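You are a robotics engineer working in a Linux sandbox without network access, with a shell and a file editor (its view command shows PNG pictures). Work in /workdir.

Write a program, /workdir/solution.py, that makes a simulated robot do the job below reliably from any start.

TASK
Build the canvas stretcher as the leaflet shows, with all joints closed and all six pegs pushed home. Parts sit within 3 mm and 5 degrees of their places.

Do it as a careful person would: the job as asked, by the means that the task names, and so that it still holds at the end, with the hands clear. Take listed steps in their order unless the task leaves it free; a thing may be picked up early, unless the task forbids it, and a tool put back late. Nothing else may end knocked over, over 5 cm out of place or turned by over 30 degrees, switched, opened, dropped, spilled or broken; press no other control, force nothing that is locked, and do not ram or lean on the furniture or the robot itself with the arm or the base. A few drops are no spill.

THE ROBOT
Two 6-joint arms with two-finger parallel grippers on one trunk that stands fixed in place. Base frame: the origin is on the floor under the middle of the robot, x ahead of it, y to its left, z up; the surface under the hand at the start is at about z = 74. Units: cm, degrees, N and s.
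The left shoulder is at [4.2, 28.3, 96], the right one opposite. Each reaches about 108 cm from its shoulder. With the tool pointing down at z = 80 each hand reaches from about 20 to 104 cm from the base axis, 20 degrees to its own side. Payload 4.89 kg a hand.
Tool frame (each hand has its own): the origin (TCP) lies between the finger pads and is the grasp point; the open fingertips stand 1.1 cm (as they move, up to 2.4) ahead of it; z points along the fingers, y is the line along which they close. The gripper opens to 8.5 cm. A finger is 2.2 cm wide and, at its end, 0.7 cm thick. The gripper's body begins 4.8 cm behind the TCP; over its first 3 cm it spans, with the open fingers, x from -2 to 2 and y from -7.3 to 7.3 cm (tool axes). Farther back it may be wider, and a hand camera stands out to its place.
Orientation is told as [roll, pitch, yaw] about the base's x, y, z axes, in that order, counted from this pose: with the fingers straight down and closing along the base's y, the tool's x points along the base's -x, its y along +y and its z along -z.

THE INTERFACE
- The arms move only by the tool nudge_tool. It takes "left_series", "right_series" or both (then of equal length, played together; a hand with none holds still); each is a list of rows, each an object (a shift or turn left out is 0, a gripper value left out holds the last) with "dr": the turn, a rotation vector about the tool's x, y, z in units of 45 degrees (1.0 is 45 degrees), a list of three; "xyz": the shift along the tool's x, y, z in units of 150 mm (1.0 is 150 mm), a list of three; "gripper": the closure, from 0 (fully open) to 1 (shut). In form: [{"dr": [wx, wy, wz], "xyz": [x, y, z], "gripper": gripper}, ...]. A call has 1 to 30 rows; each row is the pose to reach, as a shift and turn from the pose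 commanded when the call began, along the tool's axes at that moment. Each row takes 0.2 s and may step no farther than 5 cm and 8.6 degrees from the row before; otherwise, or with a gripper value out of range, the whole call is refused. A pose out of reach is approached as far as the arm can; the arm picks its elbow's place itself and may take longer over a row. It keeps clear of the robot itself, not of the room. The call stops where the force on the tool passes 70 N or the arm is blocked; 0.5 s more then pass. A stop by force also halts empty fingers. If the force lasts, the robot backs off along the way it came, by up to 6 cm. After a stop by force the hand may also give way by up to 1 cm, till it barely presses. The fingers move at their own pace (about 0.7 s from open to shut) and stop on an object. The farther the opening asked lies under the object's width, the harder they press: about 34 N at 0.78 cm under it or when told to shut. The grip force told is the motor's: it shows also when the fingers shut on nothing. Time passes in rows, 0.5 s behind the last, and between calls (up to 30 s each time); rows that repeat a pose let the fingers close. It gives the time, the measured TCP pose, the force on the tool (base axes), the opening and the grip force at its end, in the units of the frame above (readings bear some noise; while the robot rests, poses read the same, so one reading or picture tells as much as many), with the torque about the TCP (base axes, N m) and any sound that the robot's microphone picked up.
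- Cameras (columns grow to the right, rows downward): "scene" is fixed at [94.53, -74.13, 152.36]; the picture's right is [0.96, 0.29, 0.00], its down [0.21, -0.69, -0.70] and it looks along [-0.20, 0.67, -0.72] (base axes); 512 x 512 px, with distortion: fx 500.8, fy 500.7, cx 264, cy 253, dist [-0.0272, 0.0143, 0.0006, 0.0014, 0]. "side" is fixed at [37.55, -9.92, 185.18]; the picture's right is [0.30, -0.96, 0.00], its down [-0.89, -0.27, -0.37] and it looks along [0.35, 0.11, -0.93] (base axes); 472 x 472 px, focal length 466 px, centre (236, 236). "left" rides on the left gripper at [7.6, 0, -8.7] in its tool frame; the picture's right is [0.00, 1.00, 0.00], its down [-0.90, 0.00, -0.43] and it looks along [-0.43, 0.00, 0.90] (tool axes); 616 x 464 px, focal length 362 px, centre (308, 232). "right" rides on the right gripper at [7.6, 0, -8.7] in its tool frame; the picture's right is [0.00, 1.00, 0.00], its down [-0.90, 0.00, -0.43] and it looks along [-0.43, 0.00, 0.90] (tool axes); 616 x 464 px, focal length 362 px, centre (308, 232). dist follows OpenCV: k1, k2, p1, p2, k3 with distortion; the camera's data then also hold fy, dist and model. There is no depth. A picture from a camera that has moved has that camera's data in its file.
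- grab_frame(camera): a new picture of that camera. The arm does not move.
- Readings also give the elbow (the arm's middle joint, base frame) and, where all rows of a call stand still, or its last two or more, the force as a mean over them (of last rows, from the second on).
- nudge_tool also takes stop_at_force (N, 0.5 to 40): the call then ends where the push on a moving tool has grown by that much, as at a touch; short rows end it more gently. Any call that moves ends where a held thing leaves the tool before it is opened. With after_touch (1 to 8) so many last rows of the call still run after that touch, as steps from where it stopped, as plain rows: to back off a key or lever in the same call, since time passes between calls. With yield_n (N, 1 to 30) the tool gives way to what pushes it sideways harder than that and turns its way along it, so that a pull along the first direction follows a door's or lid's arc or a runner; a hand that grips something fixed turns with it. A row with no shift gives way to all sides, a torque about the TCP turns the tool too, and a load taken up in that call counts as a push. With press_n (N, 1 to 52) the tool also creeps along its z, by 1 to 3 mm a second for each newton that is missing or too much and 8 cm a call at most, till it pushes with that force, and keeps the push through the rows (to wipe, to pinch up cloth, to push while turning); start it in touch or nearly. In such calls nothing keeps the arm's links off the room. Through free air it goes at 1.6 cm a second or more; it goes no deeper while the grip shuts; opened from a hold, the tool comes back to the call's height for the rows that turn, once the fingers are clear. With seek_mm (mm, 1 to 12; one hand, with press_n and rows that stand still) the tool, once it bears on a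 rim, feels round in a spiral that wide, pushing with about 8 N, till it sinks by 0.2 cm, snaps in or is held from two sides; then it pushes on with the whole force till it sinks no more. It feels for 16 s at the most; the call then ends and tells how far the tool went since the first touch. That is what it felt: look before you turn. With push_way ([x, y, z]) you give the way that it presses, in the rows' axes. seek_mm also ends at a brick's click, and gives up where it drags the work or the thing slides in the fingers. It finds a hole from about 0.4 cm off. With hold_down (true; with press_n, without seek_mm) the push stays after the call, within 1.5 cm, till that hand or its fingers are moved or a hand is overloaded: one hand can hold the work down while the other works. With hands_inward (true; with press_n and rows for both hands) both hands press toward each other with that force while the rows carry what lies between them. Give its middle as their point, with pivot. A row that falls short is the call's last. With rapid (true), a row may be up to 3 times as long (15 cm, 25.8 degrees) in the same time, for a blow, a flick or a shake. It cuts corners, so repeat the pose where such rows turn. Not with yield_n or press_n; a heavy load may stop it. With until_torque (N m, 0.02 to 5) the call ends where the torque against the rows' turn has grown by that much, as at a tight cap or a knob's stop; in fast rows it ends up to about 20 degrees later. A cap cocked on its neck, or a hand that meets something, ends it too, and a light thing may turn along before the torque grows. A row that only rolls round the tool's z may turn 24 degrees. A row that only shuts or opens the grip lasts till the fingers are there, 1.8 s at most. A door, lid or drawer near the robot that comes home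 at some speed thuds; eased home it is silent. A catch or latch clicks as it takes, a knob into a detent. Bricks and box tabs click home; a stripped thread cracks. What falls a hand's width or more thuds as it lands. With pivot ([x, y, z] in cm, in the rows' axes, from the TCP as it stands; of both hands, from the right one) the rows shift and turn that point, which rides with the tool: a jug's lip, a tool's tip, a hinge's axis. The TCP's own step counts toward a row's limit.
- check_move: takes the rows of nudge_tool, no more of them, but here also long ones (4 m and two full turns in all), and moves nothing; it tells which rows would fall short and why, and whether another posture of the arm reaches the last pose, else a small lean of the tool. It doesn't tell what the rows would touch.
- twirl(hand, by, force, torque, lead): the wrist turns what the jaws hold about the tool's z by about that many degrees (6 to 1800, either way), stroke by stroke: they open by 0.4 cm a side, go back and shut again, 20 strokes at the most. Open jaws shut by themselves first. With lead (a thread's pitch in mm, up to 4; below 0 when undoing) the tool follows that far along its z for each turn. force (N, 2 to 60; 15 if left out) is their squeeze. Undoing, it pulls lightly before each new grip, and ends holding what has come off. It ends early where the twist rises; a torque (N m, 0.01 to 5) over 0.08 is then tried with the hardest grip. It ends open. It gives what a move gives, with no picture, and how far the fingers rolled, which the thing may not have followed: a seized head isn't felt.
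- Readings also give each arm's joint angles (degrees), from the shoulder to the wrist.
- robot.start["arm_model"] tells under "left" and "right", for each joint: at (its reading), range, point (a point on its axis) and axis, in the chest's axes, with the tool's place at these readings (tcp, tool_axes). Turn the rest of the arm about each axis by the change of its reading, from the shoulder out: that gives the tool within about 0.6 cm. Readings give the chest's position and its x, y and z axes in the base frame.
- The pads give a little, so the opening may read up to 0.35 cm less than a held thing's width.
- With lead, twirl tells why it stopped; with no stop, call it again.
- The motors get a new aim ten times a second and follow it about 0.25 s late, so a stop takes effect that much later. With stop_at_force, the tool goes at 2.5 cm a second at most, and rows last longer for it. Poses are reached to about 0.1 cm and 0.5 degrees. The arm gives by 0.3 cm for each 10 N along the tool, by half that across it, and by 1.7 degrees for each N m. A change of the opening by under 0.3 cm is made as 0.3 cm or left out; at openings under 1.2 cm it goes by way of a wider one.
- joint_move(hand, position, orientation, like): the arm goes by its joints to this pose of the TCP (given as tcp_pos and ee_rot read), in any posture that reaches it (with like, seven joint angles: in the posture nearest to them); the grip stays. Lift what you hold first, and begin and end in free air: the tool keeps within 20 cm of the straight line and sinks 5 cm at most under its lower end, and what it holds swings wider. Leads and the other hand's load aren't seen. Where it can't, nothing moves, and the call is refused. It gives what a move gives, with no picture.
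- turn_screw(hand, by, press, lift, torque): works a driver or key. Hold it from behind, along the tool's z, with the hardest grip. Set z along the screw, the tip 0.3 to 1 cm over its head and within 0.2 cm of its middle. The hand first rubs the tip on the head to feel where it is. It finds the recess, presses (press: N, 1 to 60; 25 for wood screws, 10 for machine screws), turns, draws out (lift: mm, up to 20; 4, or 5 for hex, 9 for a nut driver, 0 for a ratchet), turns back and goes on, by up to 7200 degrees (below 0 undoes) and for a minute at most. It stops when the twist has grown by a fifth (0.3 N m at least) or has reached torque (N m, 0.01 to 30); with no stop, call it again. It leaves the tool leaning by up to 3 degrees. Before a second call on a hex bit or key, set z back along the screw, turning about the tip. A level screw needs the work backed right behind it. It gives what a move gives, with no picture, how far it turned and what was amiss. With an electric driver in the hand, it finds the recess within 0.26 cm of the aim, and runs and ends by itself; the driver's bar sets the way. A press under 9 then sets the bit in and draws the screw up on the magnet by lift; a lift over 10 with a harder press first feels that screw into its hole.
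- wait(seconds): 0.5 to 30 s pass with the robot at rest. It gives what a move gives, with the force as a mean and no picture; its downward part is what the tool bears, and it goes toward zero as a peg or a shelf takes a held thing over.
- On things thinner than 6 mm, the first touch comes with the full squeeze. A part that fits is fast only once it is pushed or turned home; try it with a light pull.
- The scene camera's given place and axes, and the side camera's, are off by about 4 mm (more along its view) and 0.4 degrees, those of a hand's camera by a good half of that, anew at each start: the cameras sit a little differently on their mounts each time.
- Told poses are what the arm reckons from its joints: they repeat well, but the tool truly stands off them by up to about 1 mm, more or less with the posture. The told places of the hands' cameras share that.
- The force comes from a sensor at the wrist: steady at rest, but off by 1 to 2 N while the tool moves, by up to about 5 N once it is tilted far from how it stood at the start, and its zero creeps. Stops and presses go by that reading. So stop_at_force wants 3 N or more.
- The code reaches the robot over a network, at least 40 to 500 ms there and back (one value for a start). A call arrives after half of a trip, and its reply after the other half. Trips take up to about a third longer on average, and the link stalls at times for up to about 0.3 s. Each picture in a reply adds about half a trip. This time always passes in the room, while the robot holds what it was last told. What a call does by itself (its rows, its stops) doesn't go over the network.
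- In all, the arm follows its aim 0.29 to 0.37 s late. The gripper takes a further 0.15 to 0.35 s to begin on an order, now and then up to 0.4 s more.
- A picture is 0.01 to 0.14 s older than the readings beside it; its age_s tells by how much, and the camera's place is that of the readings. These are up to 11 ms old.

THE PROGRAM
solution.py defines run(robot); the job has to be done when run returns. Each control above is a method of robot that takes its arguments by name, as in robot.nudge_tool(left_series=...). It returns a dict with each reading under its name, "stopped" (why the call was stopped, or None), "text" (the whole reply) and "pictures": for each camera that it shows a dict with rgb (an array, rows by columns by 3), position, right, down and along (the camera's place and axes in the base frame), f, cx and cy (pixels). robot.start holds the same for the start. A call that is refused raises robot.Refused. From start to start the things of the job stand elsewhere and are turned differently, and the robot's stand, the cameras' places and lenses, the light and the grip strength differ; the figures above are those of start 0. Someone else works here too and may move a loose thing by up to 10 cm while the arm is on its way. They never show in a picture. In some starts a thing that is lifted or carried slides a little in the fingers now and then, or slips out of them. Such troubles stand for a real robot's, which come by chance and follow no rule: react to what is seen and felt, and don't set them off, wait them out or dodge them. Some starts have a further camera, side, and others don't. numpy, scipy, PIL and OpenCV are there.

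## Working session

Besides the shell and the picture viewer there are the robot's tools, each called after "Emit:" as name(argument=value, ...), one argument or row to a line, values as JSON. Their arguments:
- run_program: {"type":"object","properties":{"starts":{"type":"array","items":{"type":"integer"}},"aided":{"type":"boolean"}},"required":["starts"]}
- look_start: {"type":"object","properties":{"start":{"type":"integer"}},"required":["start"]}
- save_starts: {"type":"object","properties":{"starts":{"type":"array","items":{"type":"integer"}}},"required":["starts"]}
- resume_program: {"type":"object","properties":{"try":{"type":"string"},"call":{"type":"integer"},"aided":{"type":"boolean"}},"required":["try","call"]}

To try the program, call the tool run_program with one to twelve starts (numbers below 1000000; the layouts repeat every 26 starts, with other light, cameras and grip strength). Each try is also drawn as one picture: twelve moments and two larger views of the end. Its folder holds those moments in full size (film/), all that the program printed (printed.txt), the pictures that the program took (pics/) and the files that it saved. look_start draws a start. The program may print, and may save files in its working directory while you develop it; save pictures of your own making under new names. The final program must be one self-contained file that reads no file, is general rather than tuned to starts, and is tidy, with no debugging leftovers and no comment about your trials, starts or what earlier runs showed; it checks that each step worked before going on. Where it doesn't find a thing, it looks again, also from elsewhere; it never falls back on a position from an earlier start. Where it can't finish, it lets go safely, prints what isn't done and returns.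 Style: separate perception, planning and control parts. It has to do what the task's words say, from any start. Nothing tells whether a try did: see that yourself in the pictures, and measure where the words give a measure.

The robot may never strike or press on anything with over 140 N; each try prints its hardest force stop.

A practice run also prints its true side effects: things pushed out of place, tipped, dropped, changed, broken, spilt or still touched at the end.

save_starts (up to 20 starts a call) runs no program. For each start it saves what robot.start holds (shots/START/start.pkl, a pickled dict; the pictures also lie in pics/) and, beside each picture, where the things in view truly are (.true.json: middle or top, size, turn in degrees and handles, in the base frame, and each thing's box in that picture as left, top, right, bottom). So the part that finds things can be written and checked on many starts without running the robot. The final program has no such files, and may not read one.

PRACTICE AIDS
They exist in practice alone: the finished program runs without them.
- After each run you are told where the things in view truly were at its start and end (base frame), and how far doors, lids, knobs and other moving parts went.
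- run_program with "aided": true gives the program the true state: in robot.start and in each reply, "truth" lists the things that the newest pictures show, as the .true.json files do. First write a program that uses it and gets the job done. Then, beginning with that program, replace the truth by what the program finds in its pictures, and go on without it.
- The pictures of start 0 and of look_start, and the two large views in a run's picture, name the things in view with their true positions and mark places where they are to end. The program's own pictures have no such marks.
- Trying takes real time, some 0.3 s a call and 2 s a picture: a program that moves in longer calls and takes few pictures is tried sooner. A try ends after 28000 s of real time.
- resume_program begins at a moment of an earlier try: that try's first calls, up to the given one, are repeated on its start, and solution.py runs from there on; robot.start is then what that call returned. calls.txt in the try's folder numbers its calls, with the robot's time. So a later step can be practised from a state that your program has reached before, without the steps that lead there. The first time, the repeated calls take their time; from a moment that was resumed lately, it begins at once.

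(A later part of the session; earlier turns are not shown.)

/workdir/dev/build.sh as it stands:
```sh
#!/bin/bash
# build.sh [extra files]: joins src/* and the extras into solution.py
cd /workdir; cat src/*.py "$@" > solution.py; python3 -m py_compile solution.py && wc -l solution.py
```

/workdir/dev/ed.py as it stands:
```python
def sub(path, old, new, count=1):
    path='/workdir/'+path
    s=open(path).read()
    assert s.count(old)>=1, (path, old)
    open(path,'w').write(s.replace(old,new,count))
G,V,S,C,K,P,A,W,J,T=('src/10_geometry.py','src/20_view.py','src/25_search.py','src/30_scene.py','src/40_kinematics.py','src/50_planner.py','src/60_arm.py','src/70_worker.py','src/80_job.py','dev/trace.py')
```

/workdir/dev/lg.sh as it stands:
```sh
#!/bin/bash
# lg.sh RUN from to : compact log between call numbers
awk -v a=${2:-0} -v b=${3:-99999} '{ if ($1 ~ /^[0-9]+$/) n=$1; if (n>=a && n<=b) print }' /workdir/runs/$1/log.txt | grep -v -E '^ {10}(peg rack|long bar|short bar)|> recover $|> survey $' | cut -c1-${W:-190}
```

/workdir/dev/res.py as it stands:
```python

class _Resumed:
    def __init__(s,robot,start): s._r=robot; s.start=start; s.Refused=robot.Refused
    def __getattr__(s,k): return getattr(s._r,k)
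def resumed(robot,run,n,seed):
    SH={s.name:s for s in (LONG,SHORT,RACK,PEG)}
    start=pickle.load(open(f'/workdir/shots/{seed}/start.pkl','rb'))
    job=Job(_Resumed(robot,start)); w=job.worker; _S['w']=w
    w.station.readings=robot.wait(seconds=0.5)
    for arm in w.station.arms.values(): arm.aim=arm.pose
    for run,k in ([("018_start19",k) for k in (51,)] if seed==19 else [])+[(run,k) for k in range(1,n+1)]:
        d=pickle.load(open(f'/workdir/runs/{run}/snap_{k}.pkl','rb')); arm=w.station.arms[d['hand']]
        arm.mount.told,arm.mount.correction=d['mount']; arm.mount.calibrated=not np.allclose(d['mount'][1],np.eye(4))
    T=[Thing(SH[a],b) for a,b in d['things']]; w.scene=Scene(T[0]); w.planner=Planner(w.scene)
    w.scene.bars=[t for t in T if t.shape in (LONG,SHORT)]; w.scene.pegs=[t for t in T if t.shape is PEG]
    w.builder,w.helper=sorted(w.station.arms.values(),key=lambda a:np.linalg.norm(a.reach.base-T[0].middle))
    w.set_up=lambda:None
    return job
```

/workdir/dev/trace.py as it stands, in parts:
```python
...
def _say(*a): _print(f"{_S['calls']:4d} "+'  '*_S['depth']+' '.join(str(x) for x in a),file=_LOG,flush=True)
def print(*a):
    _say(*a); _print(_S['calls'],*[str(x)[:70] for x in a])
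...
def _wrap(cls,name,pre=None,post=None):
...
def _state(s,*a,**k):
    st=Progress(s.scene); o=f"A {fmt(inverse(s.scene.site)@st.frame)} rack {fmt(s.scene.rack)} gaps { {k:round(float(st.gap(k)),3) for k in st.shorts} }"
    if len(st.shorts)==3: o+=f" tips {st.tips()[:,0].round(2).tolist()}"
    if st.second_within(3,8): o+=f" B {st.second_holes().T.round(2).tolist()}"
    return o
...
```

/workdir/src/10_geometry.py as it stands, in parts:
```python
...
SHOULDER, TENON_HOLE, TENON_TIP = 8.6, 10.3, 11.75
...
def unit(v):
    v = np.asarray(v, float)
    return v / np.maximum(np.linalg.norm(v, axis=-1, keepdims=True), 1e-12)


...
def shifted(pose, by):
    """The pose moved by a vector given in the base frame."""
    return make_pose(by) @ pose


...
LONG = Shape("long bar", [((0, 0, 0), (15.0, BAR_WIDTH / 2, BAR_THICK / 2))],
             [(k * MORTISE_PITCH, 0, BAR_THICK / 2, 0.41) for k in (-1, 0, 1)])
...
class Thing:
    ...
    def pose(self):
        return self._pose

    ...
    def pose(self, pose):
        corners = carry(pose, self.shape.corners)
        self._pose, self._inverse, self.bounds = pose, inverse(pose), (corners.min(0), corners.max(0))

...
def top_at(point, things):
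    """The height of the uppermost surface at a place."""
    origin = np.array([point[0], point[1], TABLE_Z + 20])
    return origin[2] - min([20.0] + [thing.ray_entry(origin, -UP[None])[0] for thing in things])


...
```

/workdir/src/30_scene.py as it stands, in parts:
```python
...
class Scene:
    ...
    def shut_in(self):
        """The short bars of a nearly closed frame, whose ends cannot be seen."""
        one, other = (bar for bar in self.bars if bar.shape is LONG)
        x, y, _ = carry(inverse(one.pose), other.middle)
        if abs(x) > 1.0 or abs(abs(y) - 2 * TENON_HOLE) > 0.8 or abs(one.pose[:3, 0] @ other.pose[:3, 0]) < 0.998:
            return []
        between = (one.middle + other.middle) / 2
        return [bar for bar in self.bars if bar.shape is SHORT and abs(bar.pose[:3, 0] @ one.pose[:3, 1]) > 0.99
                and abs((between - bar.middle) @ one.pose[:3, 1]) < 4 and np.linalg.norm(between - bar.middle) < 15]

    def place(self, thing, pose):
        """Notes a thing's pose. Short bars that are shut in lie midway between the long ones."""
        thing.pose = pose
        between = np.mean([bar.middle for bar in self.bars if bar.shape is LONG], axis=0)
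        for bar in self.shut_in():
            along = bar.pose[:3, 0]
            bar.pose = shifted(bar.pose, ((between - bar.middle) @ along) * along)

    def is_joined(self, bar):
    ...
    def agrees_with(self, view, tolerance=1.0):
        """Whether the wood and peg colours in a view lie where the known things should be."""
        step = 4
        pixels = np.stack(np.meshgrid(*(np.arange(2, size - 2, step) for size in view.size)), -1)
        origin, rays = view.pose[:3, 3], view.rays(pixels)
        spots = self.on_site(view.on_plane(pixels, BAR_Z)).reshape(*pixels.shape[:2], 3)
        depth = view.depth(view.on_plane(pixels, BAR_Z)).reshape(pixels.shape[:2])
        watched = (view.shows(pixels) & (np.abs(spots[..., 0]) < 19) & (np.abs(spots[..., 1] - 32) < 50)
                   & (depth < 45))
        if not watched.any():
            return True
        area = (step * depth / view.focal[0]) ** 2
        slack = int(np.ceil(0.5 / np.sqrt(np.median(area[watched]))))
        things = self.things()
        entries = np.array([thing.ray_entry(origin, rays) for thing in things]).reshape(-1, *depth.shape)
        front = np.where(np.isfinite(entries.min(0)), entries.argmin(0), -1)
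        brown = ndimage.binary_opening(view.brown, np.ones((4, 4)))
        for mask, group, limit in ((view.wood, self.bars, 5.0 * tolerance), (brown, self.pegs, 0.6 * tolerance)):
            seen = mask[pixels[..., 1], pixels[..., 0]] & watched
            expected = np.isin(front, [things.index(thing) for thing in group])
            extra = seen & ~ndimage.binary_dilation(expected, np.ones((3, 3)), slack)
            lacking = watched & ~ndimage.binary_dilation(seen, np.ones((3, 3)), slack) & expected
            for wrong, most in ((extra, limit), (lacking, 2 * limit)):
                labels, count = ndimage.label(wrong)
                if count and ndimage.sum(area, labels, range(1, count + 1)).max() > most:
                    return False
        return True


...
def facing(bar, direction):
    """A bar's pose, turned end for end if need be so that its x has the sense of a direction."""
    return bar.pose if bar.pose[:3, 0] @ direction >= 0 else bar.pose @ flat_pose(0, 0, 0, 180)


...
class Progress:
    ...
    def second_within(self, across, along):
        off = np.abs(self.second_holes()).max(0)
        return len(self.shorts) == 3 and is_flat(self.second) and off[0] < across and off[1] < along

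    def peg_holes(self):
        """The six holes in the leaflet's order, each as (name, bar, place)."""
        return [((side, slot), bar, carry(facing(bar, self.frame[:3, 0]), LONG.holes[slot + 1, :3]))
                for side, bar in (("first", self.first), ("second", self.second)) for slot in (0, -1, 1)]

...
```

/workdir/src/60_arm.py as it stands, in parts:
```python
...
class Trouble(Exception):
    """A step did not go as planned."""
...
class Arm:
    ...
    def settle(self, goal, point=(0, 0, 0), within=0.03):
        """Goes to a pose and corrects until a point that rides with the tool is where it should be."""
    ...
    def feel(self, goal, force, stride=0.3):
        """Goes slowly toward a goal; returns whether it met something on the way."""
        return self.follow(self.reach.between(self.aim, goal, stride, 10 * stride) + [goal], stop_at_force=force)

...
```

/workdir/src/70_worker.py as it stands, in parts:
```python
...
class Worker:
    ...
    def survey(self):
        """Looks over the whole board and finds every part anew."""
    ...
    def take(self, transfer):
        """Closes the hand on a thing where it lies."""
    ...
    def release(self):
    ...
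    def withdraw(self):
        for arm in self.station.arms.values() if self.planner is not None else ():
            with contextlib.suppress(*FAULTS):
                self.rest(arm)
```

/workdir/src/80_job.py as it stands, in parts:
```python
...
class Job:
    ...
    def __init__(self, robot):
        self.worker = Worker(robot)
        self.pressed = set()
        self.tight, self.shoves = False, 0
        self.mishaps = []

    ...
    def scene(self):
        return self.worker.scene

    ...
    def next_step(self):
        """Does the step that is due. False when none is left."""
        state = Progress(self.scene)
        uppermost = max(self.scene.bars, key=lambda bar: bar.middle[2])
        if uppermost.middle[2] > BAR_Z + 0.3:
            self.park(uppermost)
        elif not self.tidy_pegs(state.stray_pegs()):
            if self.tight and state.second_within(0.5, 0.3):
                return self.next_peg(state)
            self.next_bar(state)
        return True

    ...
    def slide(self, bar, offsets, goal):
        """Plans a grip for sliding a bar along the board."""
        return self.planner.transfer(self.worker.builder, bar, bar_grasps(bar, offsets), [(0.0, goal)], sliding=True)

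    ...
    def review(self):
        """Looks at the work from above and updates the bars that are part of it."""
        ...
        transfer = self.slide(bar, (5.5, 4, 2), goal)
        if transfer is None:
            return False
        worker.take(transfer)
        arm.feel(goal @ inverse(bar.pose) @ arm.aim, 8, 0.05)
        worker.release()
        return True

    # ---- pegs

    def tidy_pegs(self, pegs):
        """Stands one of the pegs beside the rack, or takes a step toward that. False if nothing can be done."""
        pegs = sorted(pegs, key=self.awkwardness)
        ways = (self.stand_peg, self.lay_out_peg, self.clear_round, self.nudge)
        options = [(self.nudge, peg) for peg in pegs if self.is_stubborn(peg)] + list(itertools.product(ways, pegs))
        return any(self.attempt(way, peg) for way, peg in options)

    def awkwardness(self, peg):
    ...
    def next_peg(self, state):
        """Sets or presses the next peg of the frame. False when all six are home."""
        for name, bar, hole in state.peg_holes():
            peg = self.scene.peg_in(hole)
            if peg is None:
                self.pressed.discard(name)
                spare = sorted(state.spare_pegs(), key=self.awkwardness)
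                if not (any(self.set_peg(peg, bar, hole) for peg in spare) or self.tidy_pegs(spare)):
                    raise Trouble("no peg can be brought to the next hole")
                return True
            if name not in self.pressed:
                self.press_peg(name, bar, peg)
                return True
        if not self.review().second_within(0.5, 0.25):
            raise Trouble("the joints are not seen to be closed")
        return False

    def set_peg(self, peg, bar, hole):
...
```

```bash
cd /workdir/dev; cat > /tmp/e.py <<'E'
from ed import *
sub(C,'''        between = np.mean([bar.middle for bar in self.bars if bar.shape is LONG], axis=0)
        for bar in self.shut_in():
            along = bar.pose[:3, 0]
            bar.pose = shifted(bar.pose, ((between - bar.middle) @ along) * along)
''','''        one, other = (bar for bar in self.bars if bar.shape is LONG)
        between, across = (one.middle + other.middle) / 2, one.pose[:3, 1]
        for bar in self.shut_in():
            along = bar.pose[:3, 0]
            bar.pose = shifted(bar.pose, ((between - bar.middle) @ across) / (along @ across) * along)
''')
sub(C,'''    def peg_holes(self):
''','''    def lean(self):
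        """How far the closed frame is out of square, as a shift of the second long bar along the first."""
        along = unit(self.frame[:3, 0] + facing(self.second, self.frame[:3, 0])[:3, 0])
        return 2 * TENON_HOLE * np.mean([facing(bar, self.frame[:3, 1])[:3, 0] @ along for bar in self.shorts.values()])

    def peg_holes(self):
''')
sub(J,'''        self.tight, self.shoves = False, 0
''','''        self.tight, self.shoves, self.squarings = False, 0, 0
''')
sub(J,'''                return self.next_peg(state)
''','''                return self.next_peg(state) or self.square_up()
''')
sub(J,'''        if not self.review().second_within(0.5, 0.25):
            raise Trouble("the joints are not seen to be closed")
        return False
''','''        return False
''')
sub(J,'''    # ---- pegs
''','''    def square_up(self):
        """Checks the pegged frame, and slides its second long bar if it leans. False when all is well."""
        worker, arm, state = self.worker, self.worker.builder, self.review()
        if not state.second_within(0.5, 0.25):
            raise Trouble("the joints are not seen to be closed")
        if abs(state.lean()) < (0.08 if self.squarings < 3 else 0.2):
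            return False
        self.squarings += 1
        bar, way = state.second, -state.lean() * state.frame[:3, 0]
        transfer = self.slide(bar, (-6.5, 6.5, -5, 5, -8, 8, -3.5, 3.5), shifted(bar.pose, way))
        if transfer is None or self.squarings > 6:
            raise Trouble("the frame cannot be set square")
        worker.take(transfer)
        tool = shifted(arm.pose, way)
        if not arm.feel(tool, 8, 0.05):
            arm.settle(tool, (0, 0, 2), 0.02)
        worker.release()
        for peg in filter(None, map(self.scene.peg_in, bar.holes)):
            peg.pose = shifted(peg.pose, way)
        return True

    # ---- pegs
''')
sub(T,'''    return o
_wrap(Job,'review\'''','''    if st.second_within(0.7,1): o+=f" lean {st.lean():.3f}"
    return o
_wrap(Job,'square_up',lambda s:'')
_wrap(Job,'review\'''')
E
PYTHONPATH=.:$PYTHONPATH python /tmp/e.py; cd ..; grep -n "644\|645" runs/033_start126/calls.txt | head -3 | cut -c1-200; ls shots | tr '\n' ' '
```

```text
321:321 645.4 s nudge_tool
644:644 1319.9 s grab_frame
645:645 1324.5 s nudge_tool
0 1 10 11 12 13 14 15 16 17 18 19 2 20 21 22 23 24 25 3 4 5 6 7 8 9 
```

Emit:
save_starts(
  starts=[126,129],
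)

```text
shots/126: start.pkl, pics/000_scene.true.json, pics/000_right.true.json, pics/000_left.true.json, pics/000_side.true.json
shots/129: start.pkl, pics/000_scene.true.json, pics/000_right.true.json, pics/000_left.true.json, pics/000_side.true.json
```

```bash
cd /workdir; cat > /tmp/r.py <<'E'
def run(robot):
    job=resumed(robot,'033_start126',105,126)
    job.tight=True; job.pressed={(s,k) for s in ('first','second') for k in (-1,0,1)}
    job.run()
    print('done')
    job.worker.survey(); _say(_state(job.worker))
    job.worker.withdraw()
E
dev/build.sh dev/trace.py dev/res.py /tmp/r.py
```

```text
2524 solution.py
```

Emit:
resume_program(
  try="033_start126",
  call=644,
)

```text
start 126: the program ran to its end; ended at 1487 s after 70 calls; force stops 0; side effects: none; picture: runs/035_start126/film.png
truly, at the start (base frame, cm): long stretcher bar middle [81.4, -1.2, 75.8], turned -95.0 degrees; short stretcher bar middle [67.8, 38.4, 75.8], turned 81.0 degrees; short stretcher bar middle [74.9, 31.0, 75.8], turned 87.0 degrees; short stretcher bar middle [89.1, 36.5, 75.8], turned -114.0 degrees; stretcher peg middle [76.9, -13.6, 76.3], turned 2.0 degrees; stretcher peg middle [78.4, -19.2, 76.3], turned -135.0 degrees; stretcher peg middle [73.3, -15.8, 76.3], turned 99.0 degrees; stretcher peg middle [79.6, -44.9, 76.3], turned 44.0 degrees; stretcher peg middle [85.9, -19.0, 76.3], turned 62.0 degrees; stretcher peg middle [93.0, -21.5, 76.3], turned 152.0 degrees; long stretcher bar middle [79.0, 10.0, 75.8], turned -90.0 degrees; stretcher work board middle [79.0, -1.0, 75.3], turned -90.0 degrees
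truly, at the end (base frame, cm): long stretcher bar middle [79.1, -31.8, 75.8], turned -90.0 degrees; short stretcher bar middle [65.8, -21.4, 75.8], turned 90.0 degrees; short stretcher bar middle [92.4, -21.4, 75.8], turned 90.0 degrees; short stretcher bar middle [79.1, -21.4, 75.8], turned 90.0 degrees; stretcher peg middle [79.1, -31.8, 76.5], turned -11.0 degrees; stretcher peg middle [79.1, -11.1, 76.5], turned -136.0 degrees; stretcher peg middle [92.4, -31.8, 76.5], turned 59.0 degrees; stretcher peg middle [92.4, -11.1, 76.5], turned 69.0 degrees; stretcher peg middle [65.8, -31.7, 76.5], turned 49.0 degrees; stretcher peg middle [65.8, -11.2, 76.5], turned 170.0 degrees; long stretcher bar middle [79.1, -11.1, 75.8], turned -90.0 degrees
46 done
```

```bash
cd /workdir; W=260 dev/lg.sh 035_start126; W=200 dev/lg.sh 033_start127 0 200
```

```text
  22 < survey #10 
          [ 78.8 -11.2  76.5]/0 [ 65.4 -11.2  76.5]/0 [ 92.2 -11.1  76.5]/0 [ 65.8 -32.   76.5]/0 [ 92.5 -32.   76.5]/0 [ 79.2 -32.   76.5]/0
  22 > square_up 
  26   < review #12 A [0.09 1.73 75.80 yaw -0.08] rack [79.05 -38.02 76.60 yaw 0.21] gaps {0: 0.026, -1: 0.026, 1: 0.026} tips [-0.31, -0.32, -0.35] B [[-0.3, -0.3, -0.3], [0.03, 0.05, 0.08]] lean -0.268
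  38   < take #12 right w 3.4 open 5.4 cost 1.6 at [ 72.21 -11.16  77.56] yaw 0 lean 0 F [-1.  -0.2  1.4]
  41 > square_up 
  46   < review #14 A [0.08 1.73 75.80 yaw -0.06] rack [79.04 -38.04 76.60 yaw 0.19] gaps {0: 0.027, -1: 0.027, 1: 0.027} tips [-0.03, -0.05, -0.11] B [[-0.07, -0.07, -0.07], [0.04, 0.05, 0.07]] lean -0.010
  46 done
  68 < survey #24 
          [ 79.  -11.1  76.5]/0 [ 92.4 -11.   76.5]/0 [ 65.7 -11.2  76.5]/0 [ 92.5 -31.9  76.5]/0 [ 65.8 -31.9  76.5]/0 [ 79.2 -31.9  76.5]/0
  68 A [0.12 1.73 75.80 yaw -0.06] rack [78.99 -38.03 76.60 yaw 0.16] gaps {0: 0.048, -1: 0.048, 1: 0.048} tips [-0.01, 0.02, -0.02] B [[0.01, 0.01, 0.01], [0.05, 0.1, 0.14]] lean 0.057
   0 > set_up 
  19   < calibrate #9 right True [ 0.105 -0.02  -0.051  0.091  0.092 -0.121] [79.02 -37.99 76.60 yaw 0.09]
  58   < calibrate #27 left True [ 0.018 -0.151 -0.261  0.224  0.074 -0.195] [79.08 23.81 75.80 yaw 80.58]
  58 < survey #27 
          [ 78.9 -19.4  76.3]/0 [ 73.7 -11.   76.3]/0 [88.  -9.8 76.3]/0 [ 88.  -29.1  76.3]/0 [ 81.7 -28.9  76.3]/0 [ 62.  -18.8  75.4]/0
  58 > stand_peg peg[[ 78.93 -19.44  76.3 ] axis [0. 0. 1.]]
  63   < inspect #29 right peg [[ 78.93 -19.41  76.3 ] axis [-0.  0.  1.]] 
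  71   < take #29 right w 1.41 open 3.0 cost 0.1 at [ 78.91 -19.41  79.18] yaw -105 lean 0 F [-0.8 -0.1  0. ]
  74   held peg #30 tip moved [-0.008  0.011  0.004] axis [0. 0. 0.]
  80   · right {'stop_at_force': 4}  dF [-0.1 -0.1  2.9] miss [-0.034 -0.029  0.07 ] w 1.41 
  83   < stand #31 [68.59 -43.28 74.90 yaw -30.00] F [-0.6  0.1 -1.1]
  83 > stand_peg peg[[ 73.68 -10.99  76.3 ] axis [0. 0. 1.]]
  88   < inspect #33 right peg [[ 73.7  -11.03  76.3 ] axis [0. 0. 1.]] 
  96   < take #33 right w 1.36 open 3.0 cost 0.0 at [ 73.74 -10.99  79.19] yaw -210 lean 0 F [-0.5  0.2 -0.2]
  99   held peg #34 tip moved [0.009 0.018 0.005] axis [0. 0. 0.]
 106   < stand #35 [89.39 -43.24 74.90 yaw -15.00] F [-0.4 -0.5 -1.1]
 106 > stand_peg peg[[87.98 -9.79 76.3 ] axis [0. 0. 1.]]
 110   < inspect #37 right peg [[87.9 -9.8 76.3] axis [ 0. -0.  1.]] 
 122   < take #37 right w 1.41 open 3.0 cost 0.2 at [87.9  -9.78 79.24] yaw 30 lean 0 F [-0.4 -0.2 -0.7]
 125   held peg #38 tip moved [ 0.027 -0.006  0.004] axis [0. 0. 0.]
 131   · right {'stop_at_force': 4}  dF [ 0.3 -0.5  3. ] miss [-0.065  0.003  0.14 ] w 1.41 
 134   < stand #39 [89.38 -38.24 74.90 yaw -30.00] F [-0.3 -0.1 -0.9]
 134 > stand_peg peg[[ 62.01 -18.84  75.4 ] axis [0. 0. 1.]]
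 138   < inspect #41 right peg [[ 62.14 -18.76  75.4 ] axis [-0.  0.  1.]] 
 147   < take #41 right w 1.41 open 3.0 cost 0.0 at [ 62.21 -18.78  78.25] yaw -75 lean 0 F [-0.9 -0.1 -0.8]
 150   held peg #42 tip moved [ 0.002 -0.013  0.002] axis [-0.  0.  0.]
 159   < stand #43 [64.58 -38.28 74.90 yaw -15.00] F [ 0.1 -0.4 -1.3]
 159 > stand_peg peg[[ 87.96 -29.1   76.3 ] axis [0. 0. 1.]]
 163   < inspect #45 right peg [[ 87.95 -29.08  76.3 ] axis [-0.  0.  1.]] 
 171   < take #45 right w 1.41 open 3.0 cost 0.6 at [ 87.97 -29.07  79.21] yaw -270 lean 0 F [-0.4 -0.2 -0.8]
 174   held peg #46 tip moved [0.035 0.011 0.002] axis [0. 0. 0.]
 181   < stand #47 [93.39 -43.23 74.90 yaw -60.00] F [-0.7 -0.7 -1.5]
 181 > stand_peg peg[[ 81.73 -28.93  76.3 ] axis [0. 0. 1.]]
 185   < inspect #49 right peg [[ 81.73 -28.86  76.3 ] axis [-0. -0.  1.]] 
 193   < take #49 right w 1.41 open 3.0 cost 0.6 at [ 81.77 -28.84  79.24] yaw -90 lean 0 F [ 0.2 -0.8 -0.2]
 196   held peg #50 tip moved [-0.069 -0.004  0.002] axis [0. 0. 0.]
```

```bash
cd /workdir; dev/build.sh dev/trace.py; (timeout 560 python dev/dry.py 0 2 4 6 8 10 12 > /tmp/d1.txt 2>&1 &  timeout 560 python dev/dry.py -s 0.3 27 29 31 33 37 41 45 > /tmp/d2.txt 2>&1; wait); cat /tmp/d1.txt /tmp/d2.txt | cut -c1-220; dev/build.sh dev/trace.py
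```

```text
2499 solution.py
0 OK cpu 7 {'stand_peg': 4, 'park': 1} {} []
2 OK cpu 7 {'stand_peg': 3, 'park': 1} {} []
4 OK cpu 7 {'stand_peg': 5, 'lay_out_peg': 1, 'park': 1} {} []
6 OK cpu 7 {'stand_peg': 5} {} []
8 OK cpu 7 {'stand_peg': 6} {} []
10 OK cpu 7 {'stand_peg': 5, 'park': 1} {} []
12 OK cpu 7 {'stand_peg': 5, 'park': 2} {} []
27 OK cpu 12 {'stand_peg': 9, 'lay_out_peg': 2, 'park': 1} {'slip': 8} []
29 OK cpu 10 {'stand_peg': 7, 'lay_out_peg': 2, 'nudge': 1} {'slip': 4} []
31 OK cpu 12 {'stand_peg': 11, 'lay_out_peg': 4, 'park': 2, 'nudge': 1} {'slip': 9} []
33 OK cpu 12 {'stand_peg': 11, 'lay_out_peg': 3, 'park': 2, 'nudge': 1} {'slip': 11} []
37 OK cpu 20 {'stand_peg': 15, 'lay_out_peg': 10, 'clear_round': 1, 'park': 1} {'slip': 15} ['LOAD HITS lay_out_peg [ 93.  -35.6  79. ]']
41 OK cpu 11 {'stand_peg': 7, 'lay_out_peg': 2, 'park': 2} {'slip': 5} []
45 OK cpu 11 {'stand_peg': 8, 'park': 3, 'nudge': 1, 'clear_round': 1, 'lay_out_peg': 2} {'slip': 3} []
2499 solution.py
```

Emit:
run_program(
  starts=[134,138,140,141,142,145,149,151],
)

```text
start 134: the program ran to its end; ended at 1559 s after 794 calls; force stops 0; side effects: none; picture: runs/036_start134/film.png
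truly, at the start (base frame, cm): long stretcher bar middle [84.0, -25.0, 75.8], turned -90.0 degrees; short stretcher bar middle [68.8, 21.5, 75.8], turned -91.0 degrees; short stretcher bar middle [78.6, 30.0, 75.8], turned -88.0 degrees; short stretcher bar middle [97.5, 32.4, 75.8], turned -122.0 degrees; stretcher peg middle [95.9, -31.4, 76.3], turned -97.0 degrees; stretcher peg middle [94.3, -51.3, 74.7], turned -90.0 degrees; stretcher peg middle [74.9, -41.0, 76.3], turned 151.0 degrees; stretcher peg middle [70.9, -9.9, 76.3], turned 82.0 degrees; stretcher peg middle [87.5, -48.9, 74.7], turned 29.0 degrees; stretcher peg middle [86.2, -29.1, 76.3], turned 154.0 degrees; long stretcher bar middle [82.2, -2.4, 75.8], turned 29.0 degrees
truly, at the end (base frame, cm): long stretcher bar middle [84.1, -31.8, 75.8], turned -90.0 degrees; short stretcher bar middle [97.4, -21.5, 75.8], turned -90.0 degrees; short stretcher bar middle [84.1, -21.5, 75.8], turned -90.0 degrees; short stretcher bar middle [70.8, -21.4, 75.8], turned -90.0 degrees; stretcher peg middle [70.8, -31.7, 76.5], turned -104.0 degrees; stretcher peg middle [70.8, -11.1, 76.5], turned -60.0 degrees; stretcher peg middle [84.0, -31.8, 76.5], turned 164.0 degrees; stretcher peg middle [84.1, -11.2, 76.5], turned 87.0 degrees; stretcher peg middle [97.3, -31.8, 76.5], turned 141.0 degrees; stretcher peg middle [97.4, -11.2, 76.5], turned 164.0 degrees; long stretcher bar middle [84.1, -11.2, 75.8], turned 90.0 degrees
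145 Looking again: the right hand lost what it held
247 Looking again: the right hand lost what it held
771 The stretcher is built: all joints are closed and all six pegs are hom
real time 1264

start 138: the program ran to its end; ended at 1324 s after 709 calls; force stops 0; side effects: none; picture: runs/036_start138/film.png
truly, at the start (base frame, cm): long stretcher bar middle [73.2, -12.8, 75.8], turned 50.0 degrees; short stretcher bar middle [67.2, 27.0, 75.8], turned -119.0 degrees; short stretcher bar middle [79.0, 29.0, 75.8], turned -90.0 degrees; short stretcher bar middle [88.5, 37.9, 75.8], turned -99.0 degrees; stretcher peg middle [91.8, -31.6, 76.3], turned 38.0 degrees; stretcher peg middle [92.4, -10.0, 76.3], turned 124.0 degrees; stretcher peg middle [94.8, -14.2, 76.3], turned -64.0 degrees; stretcher peg middle [63.9, -29.9, 76.3], turned -15.0 degrees; stretcher peg middle [95.9, -26.7, 75.4], turned -73.0 degrees; stretcher peg middle [77.3, -28.9, 76.3], turned 126.0 degrees; long stretcher bar middle [79.0, 10.0, 75.8], turned -90.0 degrees; stretcher work board middle [79.0, -1.0, 75.3], turned -90.0 degrees
truly, at the end (base frame, cm): long stretcher bar middle [79.2, -31.8, 75.8], turned -90.0 degrees; short stretcher bar middle [79.2, -21.5, 75.8], turned -90.0 degrees; short stretcher bar middle [92.5, -21.5, 75.8], turned -90.0 degrees; short stretcher bar middle [65.9, -21.5, 75.8], turned 90.0 degrees; stretcher peg middle [92.5, -31.8, 76.5], turned 45.0 degrees; stretcher peg middle [65.9, -31.8, 76.5], turned 90.0 degrees; stretcher peg middle [79.2, -11.3, 76.5], turned -66.0 degrees; stretcher peg middle [92.5, -11.2, 76.5], turned -16.0 degrees; stretcher peg middle [65.8, -11.2, 76.5], turned -57.0 degrees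; stretcher peg middle [79.1, -31.8, 76.5], turned 119.0 degrees; long stretcher bar middle [79.2, -11.2, 75.8], turned -90.0 degrees
686 The stretcher is built: all joints are closed and all six pegs are hom
real time 1110

start 140: the program ran to its end; ended at 1774 s after 945 calls; force stops 0; side effects: none; picture: runs/036_start140/film.png
truly, at the start (base frame, cm): long stretcher bar middle [38.7, -68.9, 75.8], turned -152.0 degrees; short stretcher bar middle [78.7, -20.3, 75.8], turned -147.0 degrees; short stretcher bar middle [79.9, -31.8, 75.8], turned -135.0 degrees; short stretcher bar middle [88.8, -35.7, 75.8], turned -139.0 degrees; stretcher peg middle [45.7, -61.2, 76.3], turned 80.0 degrees; stretcher peg middle [41.0, -59.0, 76.3], turned -107.0 degrees; stretcher peg middle [21.5, -70.8, 76.3], turned -111.0 degrees; stretcher peg middle [39.3, -52.9, 76.3], turned -70.0 degrees; stretcher peg middle [28.8, -70.5, 76.3], turned -135.0 degrees; stretcher peg middle [44.3, -53.7, 76.3], turned 177.0 degrees; long stretcher bar middle [61.5, -48.8, 75.8], turned -111.0 degrees
truly, at the end (base frame, cm): long stretcher bar middle [36.9, -74.9, 75.8], turned -135.0 degrees; short stretcher bar middle [34.8, -58.1, 75.8], turned -135.0 degrees; short stretcher bar middle [53.6, -76.9, 75.8], turned -135.0 degrees; short stretcher bar middle [44.2, -67.5, 75.8], turned -135.0 degrees; stretcher peg middle [51.5, -60.2, 76.5], turned 83.0 degrees; stretcher peg middle [36.9, -74.8, 76.5], turned -125.0 degrees; stretcher peg middle [60.9, -69.7, 76.5], turned -58.0 degrees; stretcher peg middle [46.3, -84.3, 76.5], turned -79.0 degrees; stretcher peg middle [42.1, -50.9, 76.5], turned -89.0 degrees; stretcher peg middle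 [27.5, -65.4, 76.5], turned 135.0 degrees; long stretcher bar middle [51.5, -60.2, 75.8], turned -135.0 degrees
303 Looking again: things are not where they were
507 Looking again: things are not where they were
923 The stretcher is built: all joints are closed and all six pegs are hom
real time 1499

start 141: the program ran to its end; ended at 1405 s after 771 calls; force stops 0; side effects: none; picture: runs/036_start141/film.png
truly, at the start (base frame, cm): long stretcher bar middle [79.0, -25.0, 75.8], turned -90.0 degrees; short stretcher bar middle [70.5, -0.1, 75.8], turned 18.0 degrees; short stretcher bar middle [81.0, 32.1, 75.8], turned 102.0 degrees; short stretcher bar middle [89.0, 29.0, 75.8], turned -90.0 degrees; stretcher peg middle [87.2, -28.7, 76.3], turned 173.0 degrees; stretcher peg middle [66.5, -39.1, 76.3], turned -168.0 degrees; stretcher peg middle [94.3, -20.1, 76.3], turned 163.0 degrees; stretcher peg middle [73.5, -18.1, 76.3], turned 89.0 degrees; stretcher peg middle [73.7, -29.6, 76.3], turned -10.0 degrees; stretcher peg middle [84.8, -19.1, 76.3], turned 151.0 degrees; long stretcher bar middle [79.0, 10.0, 75.8], turned -90.0 degrees; stretcher work board middle [79.0, -1.0, 75.3], turned -90.0 degrees
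truly, at the end (base frame, cm): long stretcher bar middle [79.1, -31.8, 75.8], turned -90.0 degrees; short stretcher bar middle [92.4, -21.5, 75.8], turned -90.0 degrees; short stretcher bar middle [65.8, -21.5, 75.8], turned 90.0 degrees; short stretcher bar middle [79.1, -21.5, 75.8], turned -90.0 degrees; stretcher peg middle [65.8, -31.8, 76.5], turned 165.0 degrees; stretcher peg middle [79.1, -31.8, 76.5], turned -157.0 degrees; stretcher peg middle [65.9, -11.1, 76.5], turned -179.0 degrees; stretcher peg middle [92.5, -11.1, 76.5], turned 90.0 degrees; stretcher peg middle [79.2, -11.1, 76.5], turned 41.0 degrees; stretcher peg middle [92.4, -31.7, 76.5], turned 150.0 degrees; long stretcher bar middle [79.2, -11.1, 75.8], turned -90.0 degrees
419 Looking again: the fingers met something on their way to a short bar
748 The stretcher is built: all joints are closed and all six pegs are hom
real time 1146

start 142: the program ran to its end; ended at 1709 s after 847 calls; force stops 0; side effects: none; picture: runs/036_start142/film.png
truly, at the start (base frame, cm): long stretcher bar middle [94.4, -35.5, 75.8], turned 94.0 degrees; short stretcher bar middle [69.7, -0.1, 75.8], turned 83.0 degrees; short stretcher bar middle [87.3, 8.7, 75.8], turned -91.0 degrees; short stretcher bar middle [94.4, 33.7, 75.8], turned -131.0 degrees; stretcher peg middle [73.9, -35.3, 76.3], turned -46.0 degrees; stretcher peg middle [93.5, -40.5, 76.3], turned -76.0 degrees; stretcher peg middle [67.2, -26.2, 75.4], turned 24.0 degrees; stretcher peg middle [81.2, -57.6, 74.7], turned -174.0 degrees; stretcher peg middle [70.1, -36.6, 76.3], turned 115.0 degrees; stretcher peg middle [69.7, -49.1, 76.3], turned 79.0 degrees; long stretcher bar middle [85.0,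 -23.1, 75.8], turned -114.0 degrees
truly, at the end (base frame, cm): long stretcher bar middle [83.9, -36.7, 75.8], turned 90.0 degrees; short stretcher bar middle [84.1, -26.4, 75.8], turned 89.0 degrees; short stretcher bar middle [97.4, -26.5, 75.8], turned -91.0 degrees; short stretcher bar middle [70.8, -26.3, 75.8], turned -91.0 degrees; stretcher peg middle [71.0, -16.0, 76.5], turned -31.0 degrees; stretcher peg middle [70.6, -36.6, 76.5], turned -74.0 degrees; stretcher peg middle [97.2, -36.8, 76.5], turned 13.0 degrees; stretcher peg middle [83.9, -36.7, 76.5], turned 105.0 degrees; stretcher peg middle [84.2, -16.2, 76.5], turned 123.0 degrees; stretcher peg middle [97.5, -16.3, 76.5], turned 97.0 degrees; long stretcher bar middle [84.3, -16.1, 75.8], turned 89.0 degrees
265 Looking again: the right hand lost what it held
422 Looking again: the right hand lost what it held
679 Looking again: the right hand lost what it held
823 The stretcher is built: all joints are closed and all six pegs are hom
real time 1384

start 145: the program ran to its end; ended at 1661 s after 849 calls; force stops 0; side effects: none; picture: runs/036_start145/film.png
truly, at the start (base frame, cm): long stretcher bar middle [89.6, -42.1, 75.8], turned -3.0 degrees; short stretcher bar middle [70.6, 30.3, 75.8], turned -117.0 degrees; short stretcher bar middle [82.2, 27.4, 75.8], turned -95.0 degrees; short stretcher bar middle [89.0, 24.0, 75.8], turned -90.0 degrees; stretcher peg middle [68.5, -26.0, 76.3], turned 146.0 degrees; stretcher peg middle [64.5, -25.3, 76.3], turned 39.0 degrees; stretcher peg middle [79.0, -16.7, 76.3], turned -36.0 degrees; stretcher peg middle [77.9, -53.1, 74.7], turned -6.0 degrees; stretcher peg middle [69.7, -20.7, 76.3], turned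 140.0 degrees; stretcher peg middle [64.0, -36.2, 76.3], turned 95.0 degrees; long stretcher bar middle [71.5, -3.5, 75.8], turned -3.0 degrees
truly, at the end (base frame, cm): long stretcher bar middle [79.2, -36.8, 75.8], turned 90.0 degrees; short stretcher bar middle [65.8, -26.5, 75.8], turned -90.0 degrees; short stretcher bar middle [79.1, -26.5, 75.8], turned -90.0 degrees; short stretcher bar middle [92.4, -26.5, 75.8], turned 90.0 degrees; stretcher peg middle [79.1, -16.2, 76.5], turned 151.0 degrees; stretcher peg middle [65.8, -36.8, 76.5], turned 30.0 degrees; stretcher peg middle [92.5, -36.8, 76.5], turned -68.0 degrees; stretcher peg middle [65.9, -16.1, 76.5], turned 90.0 degrees; stretcher peg middle [79.2, -36.8, 76.5], turned 69.0 degrees; stretcher peg middle [92.4, -16.2, 76.5], turned 112.0 degrees; long stretcher bar middle [79.2, -16.2, 75.8], turned -90.0 degrees
399 Looking again: the right hand lost what it held
511 Looking again: the second long bar did not go onto the tenons
736 Looking again: the right hand lost what it held
826 The stretcher is built: all joints are closed and all six pegs are hom
real time 1368

start 149: the program ran to its end; ended at 1996 s after 865 calls; force stops 0; side effects: none; picture: runs/036_start149/film.png
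truly, at the start (base frame, cm): long stretcher bar middle [89.0, -25.0, 75.8], turned -90.0 degrees; short stretcher bar middle [79.0, 29.0, 75.8], turned -90.0 degrees; short stretcher bar middle [90.9, 32.1, 75.8], turned 101.0 degrees; short stretcher bar middle [103.1, 27.1, 75.8], turned 93.0 degrees; stretcher peg middle [75.1, -42.1, 76.3], turned -65.0 degrees; stretcher peg middle [83.1, -17.8, 76.3], turned -14.0 degrees; stretcher peg middle [91.2, -13.7, 76.3], turned 18.0 degrees; stretcher peg middle [97.1, -33.1, 76.4], turned 102.0 degrees; stretcher peg middle [85.3, -13.5, 76.3], turned 9.0 degrees; stretcher peg middle [73.5, -33.8, 76.3], turned -78.0 degrees; long stretcher bar middle [88.7, -0.7, 75.8], turned 58.0 degrees
truly, at the end (base frame, cm): long stretcher bar middle [89.2, -31.8, 75.8], turned -90.0 degrees; short stretcher bar middle [89.2, -21.4, 75.8], turned -90.0 degrees; short stretcher bar middle [75.9, -21.4, 75.8], turned 90.0 degrees; short stretcher bar middle [102.5, -21.4, 75.8], turned 90.0 degrees; stretcher peg middle [75.9, -11.2, 76.5], turned -44.0 degrees; stretcher peg middle [102.5, -11.1, 76.5], turned 1.0 degrees; stretcher peg middle [75.9, -31.8, 76.5], turned 0.0 degrees; stretcher peg middle [102.5, -31.7, 76.5], turned 98.0 degrees; stretcher peg middle [89.2, -11.2, 76.5], turned 14.0 degrees; stretcher peg middle [89.2, -31.8, 76.5], turned -65.0 degrees; long stretcher bar middle [89.2, -11.1, 75.8], turned 90.0 degrees
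193 Looking again: the right hand lost what it held
572 Looking again: the grip on a long bar failed
842 The stretcher is built: all joints are closed and all six pegs are hom
real time 1579

start 151: the program ran to its end; ended at 1619 s after 803 calls; force stops 0; side effects: none; picture: runs/036_start151/film.png
truly, at the start (base frame, cm): long stretcher bar middle [84.0, -25.0, 75.8], turned -90.0 degrees; short stretcher bar middle [77.0, 26.3, 75.8], turned 89.0 degrees; short stretcher bar middle [83.7, 36.0, 75.8], turned 92.0 degrees; short stretcher bar middle [94.0, 29.0, 75.8], turned -90.0 degrees; stretcher peg middle [85.8, -14.9, 76.3], turned 9.0 degrees; stretcher peg middle [69.6, -20.0, 76.3], turned 171.0 degrees; stretcher peg middle [70.5, -10.9, 76.3], turned -158.0 degrees; stretcher peg middle [72.4, -15.1, 76.3], turned -27.0 degrees; stretcher peg middle [72.0, -41.8, 76.3], turned 93.0 degrees; stretcher peg middle [75.4, -17.7, 76.3], turned -98.0 degrees; long stretcher bar middle [88.3, 0.0, 75.8], turned 49.0 degrees; stretcher work board middle [84.0, -1.0, 75.3], turned -90.0 degrees
truly, at the end (base frame, cm): long stretcher bar middle [84.1, -31.8, 75.8], turned -90.0 degrees; short stretcher bar middle [97.3, -21.4, 75.8], turned 90.0 degrees; short stretcher bar middle [70.8, -21.5, 75.8], turned 90.0 degrees; short stretcher bar middle [84.0, -21.5, 75.8], turned -90.0 degrees; stretcher peg middle [84.1, -11.2, 76.5], turned 2.0 degrees; stretcher peg middle [97.4, -31.7, 76.5], turned 160.0 degrees; stretcher peg middle [97.3, -11.1, 76.5], turned 178.0 degrees; stretcher peg middle [84.1, -31.8, 76.5], turned -9.0 degrees; stretcher peg middle [70.7, -11.2, 76.5], turned 1.0 degrees; stretcher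 peg middle [70.8, -31.8, 76.5], turned -120.0 degrees; long stretcher bar middle [84.0, -11.1, 75.8], turned 90.0 degrees
87 Looking again: things are not where they were
780 The stretcher is built: all joints are closed and all six pegs are hom
real time 1362
```

```bash
cd /workdir; for s in 134 138 140 141 142 145 149 151; do echo == $s; grep -E "square_up|lean" runs/036_start$s/log.txt | grep -v "< take" | sed -E 's/ rack \[[^]]*\]//' | cut -c1-220 | tail -5; done
```

```text
== 134
 746 > square_up 
 751   < review #131 A [0.01 1.73 75.80 yaw 0.02] gaps {0: 0.016, 1: 0.014, -1: 0.018} tips [-0.17, -0.16, -0.21] B [[-0.17, -0.17, -0.17], [0.03, 0.03, 0.03]] lean -0.143
 766 > square_up 
 771   < review #133 A [0.01 1.73 75.80 yaw -0.02] gaps {0: 0.003, 1: 0.011, -1: -0.005} tips [-0.01, -0.01, -0.08] B [[-0.02, -0.02, -0.02], [-0.0, 0.01, 0.01]] lean 0.005
 793 A [-0.01 1.74 75.80 yaw -0.02] gaps {0: 0.012, 1: 0.012, -1: 0.012} tips [-0.0, 0.02, -0.0] B [[0.03, 0.03, 0.03], [0.03, 0.02, 0.01]] lean 0.023 [True, True, True, True, True, True]
== 138
 657 > square_up 
 662   < review #108 A [0.11 1.71 75.80 yaw -0.14] gaps {1: -0.002, -1: 0.102, 0: 0.05} tips [-0.12, -0.19, -0.23] B [[-0.16, -0.16, -0.16], [0.15, 0.1, 0.05]] lean -0.188
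 681 > square_up 
 686   < review #110 A [0.11 1.74 75.80 yaw -0.07] gaps {1: -0.032, -1: -0.017, 0: -0.024} tips [0.1, 0.06, 0.01] B [[0.05, 0.05, 0.05], [-0.04, -0.05, -0.06]] lean 0.079
 708 A [0.15 1.74 75.80 yaw -0.03] gaps {0: -0.068, 1: -0.082, -1: -0.054} tips [0.08, 0.1, 0.01] B [[0.05, 0.05, 0.05], [-0.12, -0.14, -0.15]] lean 0.057 [True, True, True, True, True, True]
== 140
 732   < review #143 A [-0.06 1.72 75.80 yaw -0.01] gaps {0: 0.024, -1: 0.047, 1: 0.001} tips [0.02, -0.05, -0.06] B [[-0.03, -0.03, -0.03], [0.07, 0.05, 0.02]] lean -0.017
 919 > square_up 
 923   < review #163 A [-0.05 1.70 75.80 yaw 0.09] gaps {0: 0.019, -1: 0.062, 1: -0.024} tips [0.13, 0.07, 0.05] B [[0.11, 0.11, 0.11], [0.08, 0.04, -0.01]] lean 0.058
 944 A [-0.01 1.74 75.80 yaw 0.02] gaps {0: 0.027, -1: 0.036, 1: 0.019} tips [0.0, -0.03, -0.05] B [[-0.04, -0.04, -0.04], [0.06, 0.05, 0.05]] lean 0.000 [True, True, True, True, True, True]
== 141
 550   < review #101 A [0.01 1.71 75.80 yaw 0.20] gaps {-1: -0.019, 0: -0.032, 1: -0.045} tips [0.01, -0.04, -0.08] B [[-0.04, -0.04, -0.04], [-0.05, -0.06, -0.08]] lean -0.032
 743 > square_up 
 748   < review #121 A [0.11 1.73 75.80 yaw 0.11] gaps {-1: 0.018, 0: 0.009, 1: 0.001} tips [0.04, 0.04, -0.02] B [[0.04, 0.04, 0.04], [0.03, 0.02, 0.01]] lean 0.043
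 770 A [0.09 1.77 75.80 yaw 0.11] gaps {0: -0.032, -1: -0.011, 1: -0.053} tips [0.1, 0.09, 0.05] B [[0.1, 0.1, 0.1], [-0.04, -0.06, -0.08]] lean 0.078 [True, True, True, True, True, True]
== 142
 798 > square_up 
 803   < review #141 A [-0.04 1.78 75.80 yaw -0.16] gaps {0: 0.003, -1: 0.031, 1: -0.025} tips [-0.11, -0.12, -0.21] B [[-0.13, -0.13, -0.13], [0.03, 0.01, -0.02]] lean -0.119
 818 > square_up 
 823   < review #143 A [-0.04 1.79 75.80 yaw -0.18] gaps {0: -0.011, -1: 0.007, 1: -0.029} tips [0.05, 0.07, -0.01] B [[0.03, 0.03, 0.03], [-0.0, -0.02, -0.04]] lean 0.050
 845 A [-0.12 1.82 75.80 yaw -0.41] gaps {0: -0.018, -1: 0.003, 1: -0.039} tips [0.17, 0.15, 0.14] B [[0.16, 0.16, 0.16], [-0.02, -0.04, -0.06]] lean 0.111 [True, True, True, True, True, True]
== 145
 557   < review #109 A [0.02 1.72 75.80 yaw 0.07] gaps {1: -0.024, -1: 0.003, 0: -0.011} tips [-0.09, -0.11, -0.12] B [[-0.1, -0.1, -0.1], [-0.01, -0.02, -0.03]] lean -0.124
 821 > square_up 
 826   < review #145 A [0.13 1.73 75.80 yaw 0.08] gaps {0: 0.005, 1: 0.005, -1: 0.005} tips [-0.04, -0.05, -0.1] B [[-0.04, -0.04, -0.04], [0.03, 0.01, -0.01]] lean -0.040
 848 A [0.13 1.72 75.80 yaw -0.03] gaps {0: 0.02, 1: 0.02, -1: 0.02} tips [0.0, -0.02, -0.02] B [[0.01, 0.01, 0.01], [0.06, 0.04, 0.02]] lean 0.004 [True, True, True, True, True, True]
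== 149
 821 > square_up 
 826   < review #144 A [0.19 1.76 75.80 yaw 0.28] gaps {0: 0.01, 1: -0.021, -1: 0.041} tips [-0.17, -0.17, -0.2] B [[-0.15, -0.15, -0.15], [0.05, 0.02, -0.01]] lean -0.162
 837 > square_up 
 842   < review #146 A [0.18 1.78 75.80 yaw 0.21] gaps {0: 0.003, 1: -0.034, -1: 0.041} tips [0.06, 0.08, 0.04] B [[0.07, 0.07, 0.07], [0.04, 0.01, -0.03]] lean 0.059
 864 A [0.17 1.76 75.80 yaw 0.19] gaps {0: 0.044, 1: 0.018, -1: 0.07} tips [0.09, 0.14, 0.1] B [[0.1, 0.1, 0.1], [0.11, 0.09, 0.06]] lean 0.112 [True, True, True, True, True, True]
== 151
 758 > square_up 
 763   < review #141 A [0.04 1.76 75.80 yaw 0.08] gaps {0: 0.013, -1: 0.011, 1: 0.015} tips [0.05, 0.02, 0.0] B [[0.03, 0.03, 0.03], [0.02, 0.03, 0.03]] lean 0.096
 775 > square_up 
 780   < review #143 A [0.01 1.76 75.80 yaw 0.06] gaps {0: -0.015, -1: -0.041, 1: 0.011} tips [0.09, -0.01, -0.01] B [[0.03, 0.03, 0.03], [-0.06, -0.03, -0.0]] lean 0.072
 802 A [0.02 1.73 75.80 yaw 0.12] gaps {0: 0.01, -1: -0.006, 1: 0.025} tips [-0.04, -0.07, -0.08] B [[-0.06, -0.06, -0.06], [0.0, 0.02, 0.04]] lean -0.013 [True, True, True, True, True, True]
```

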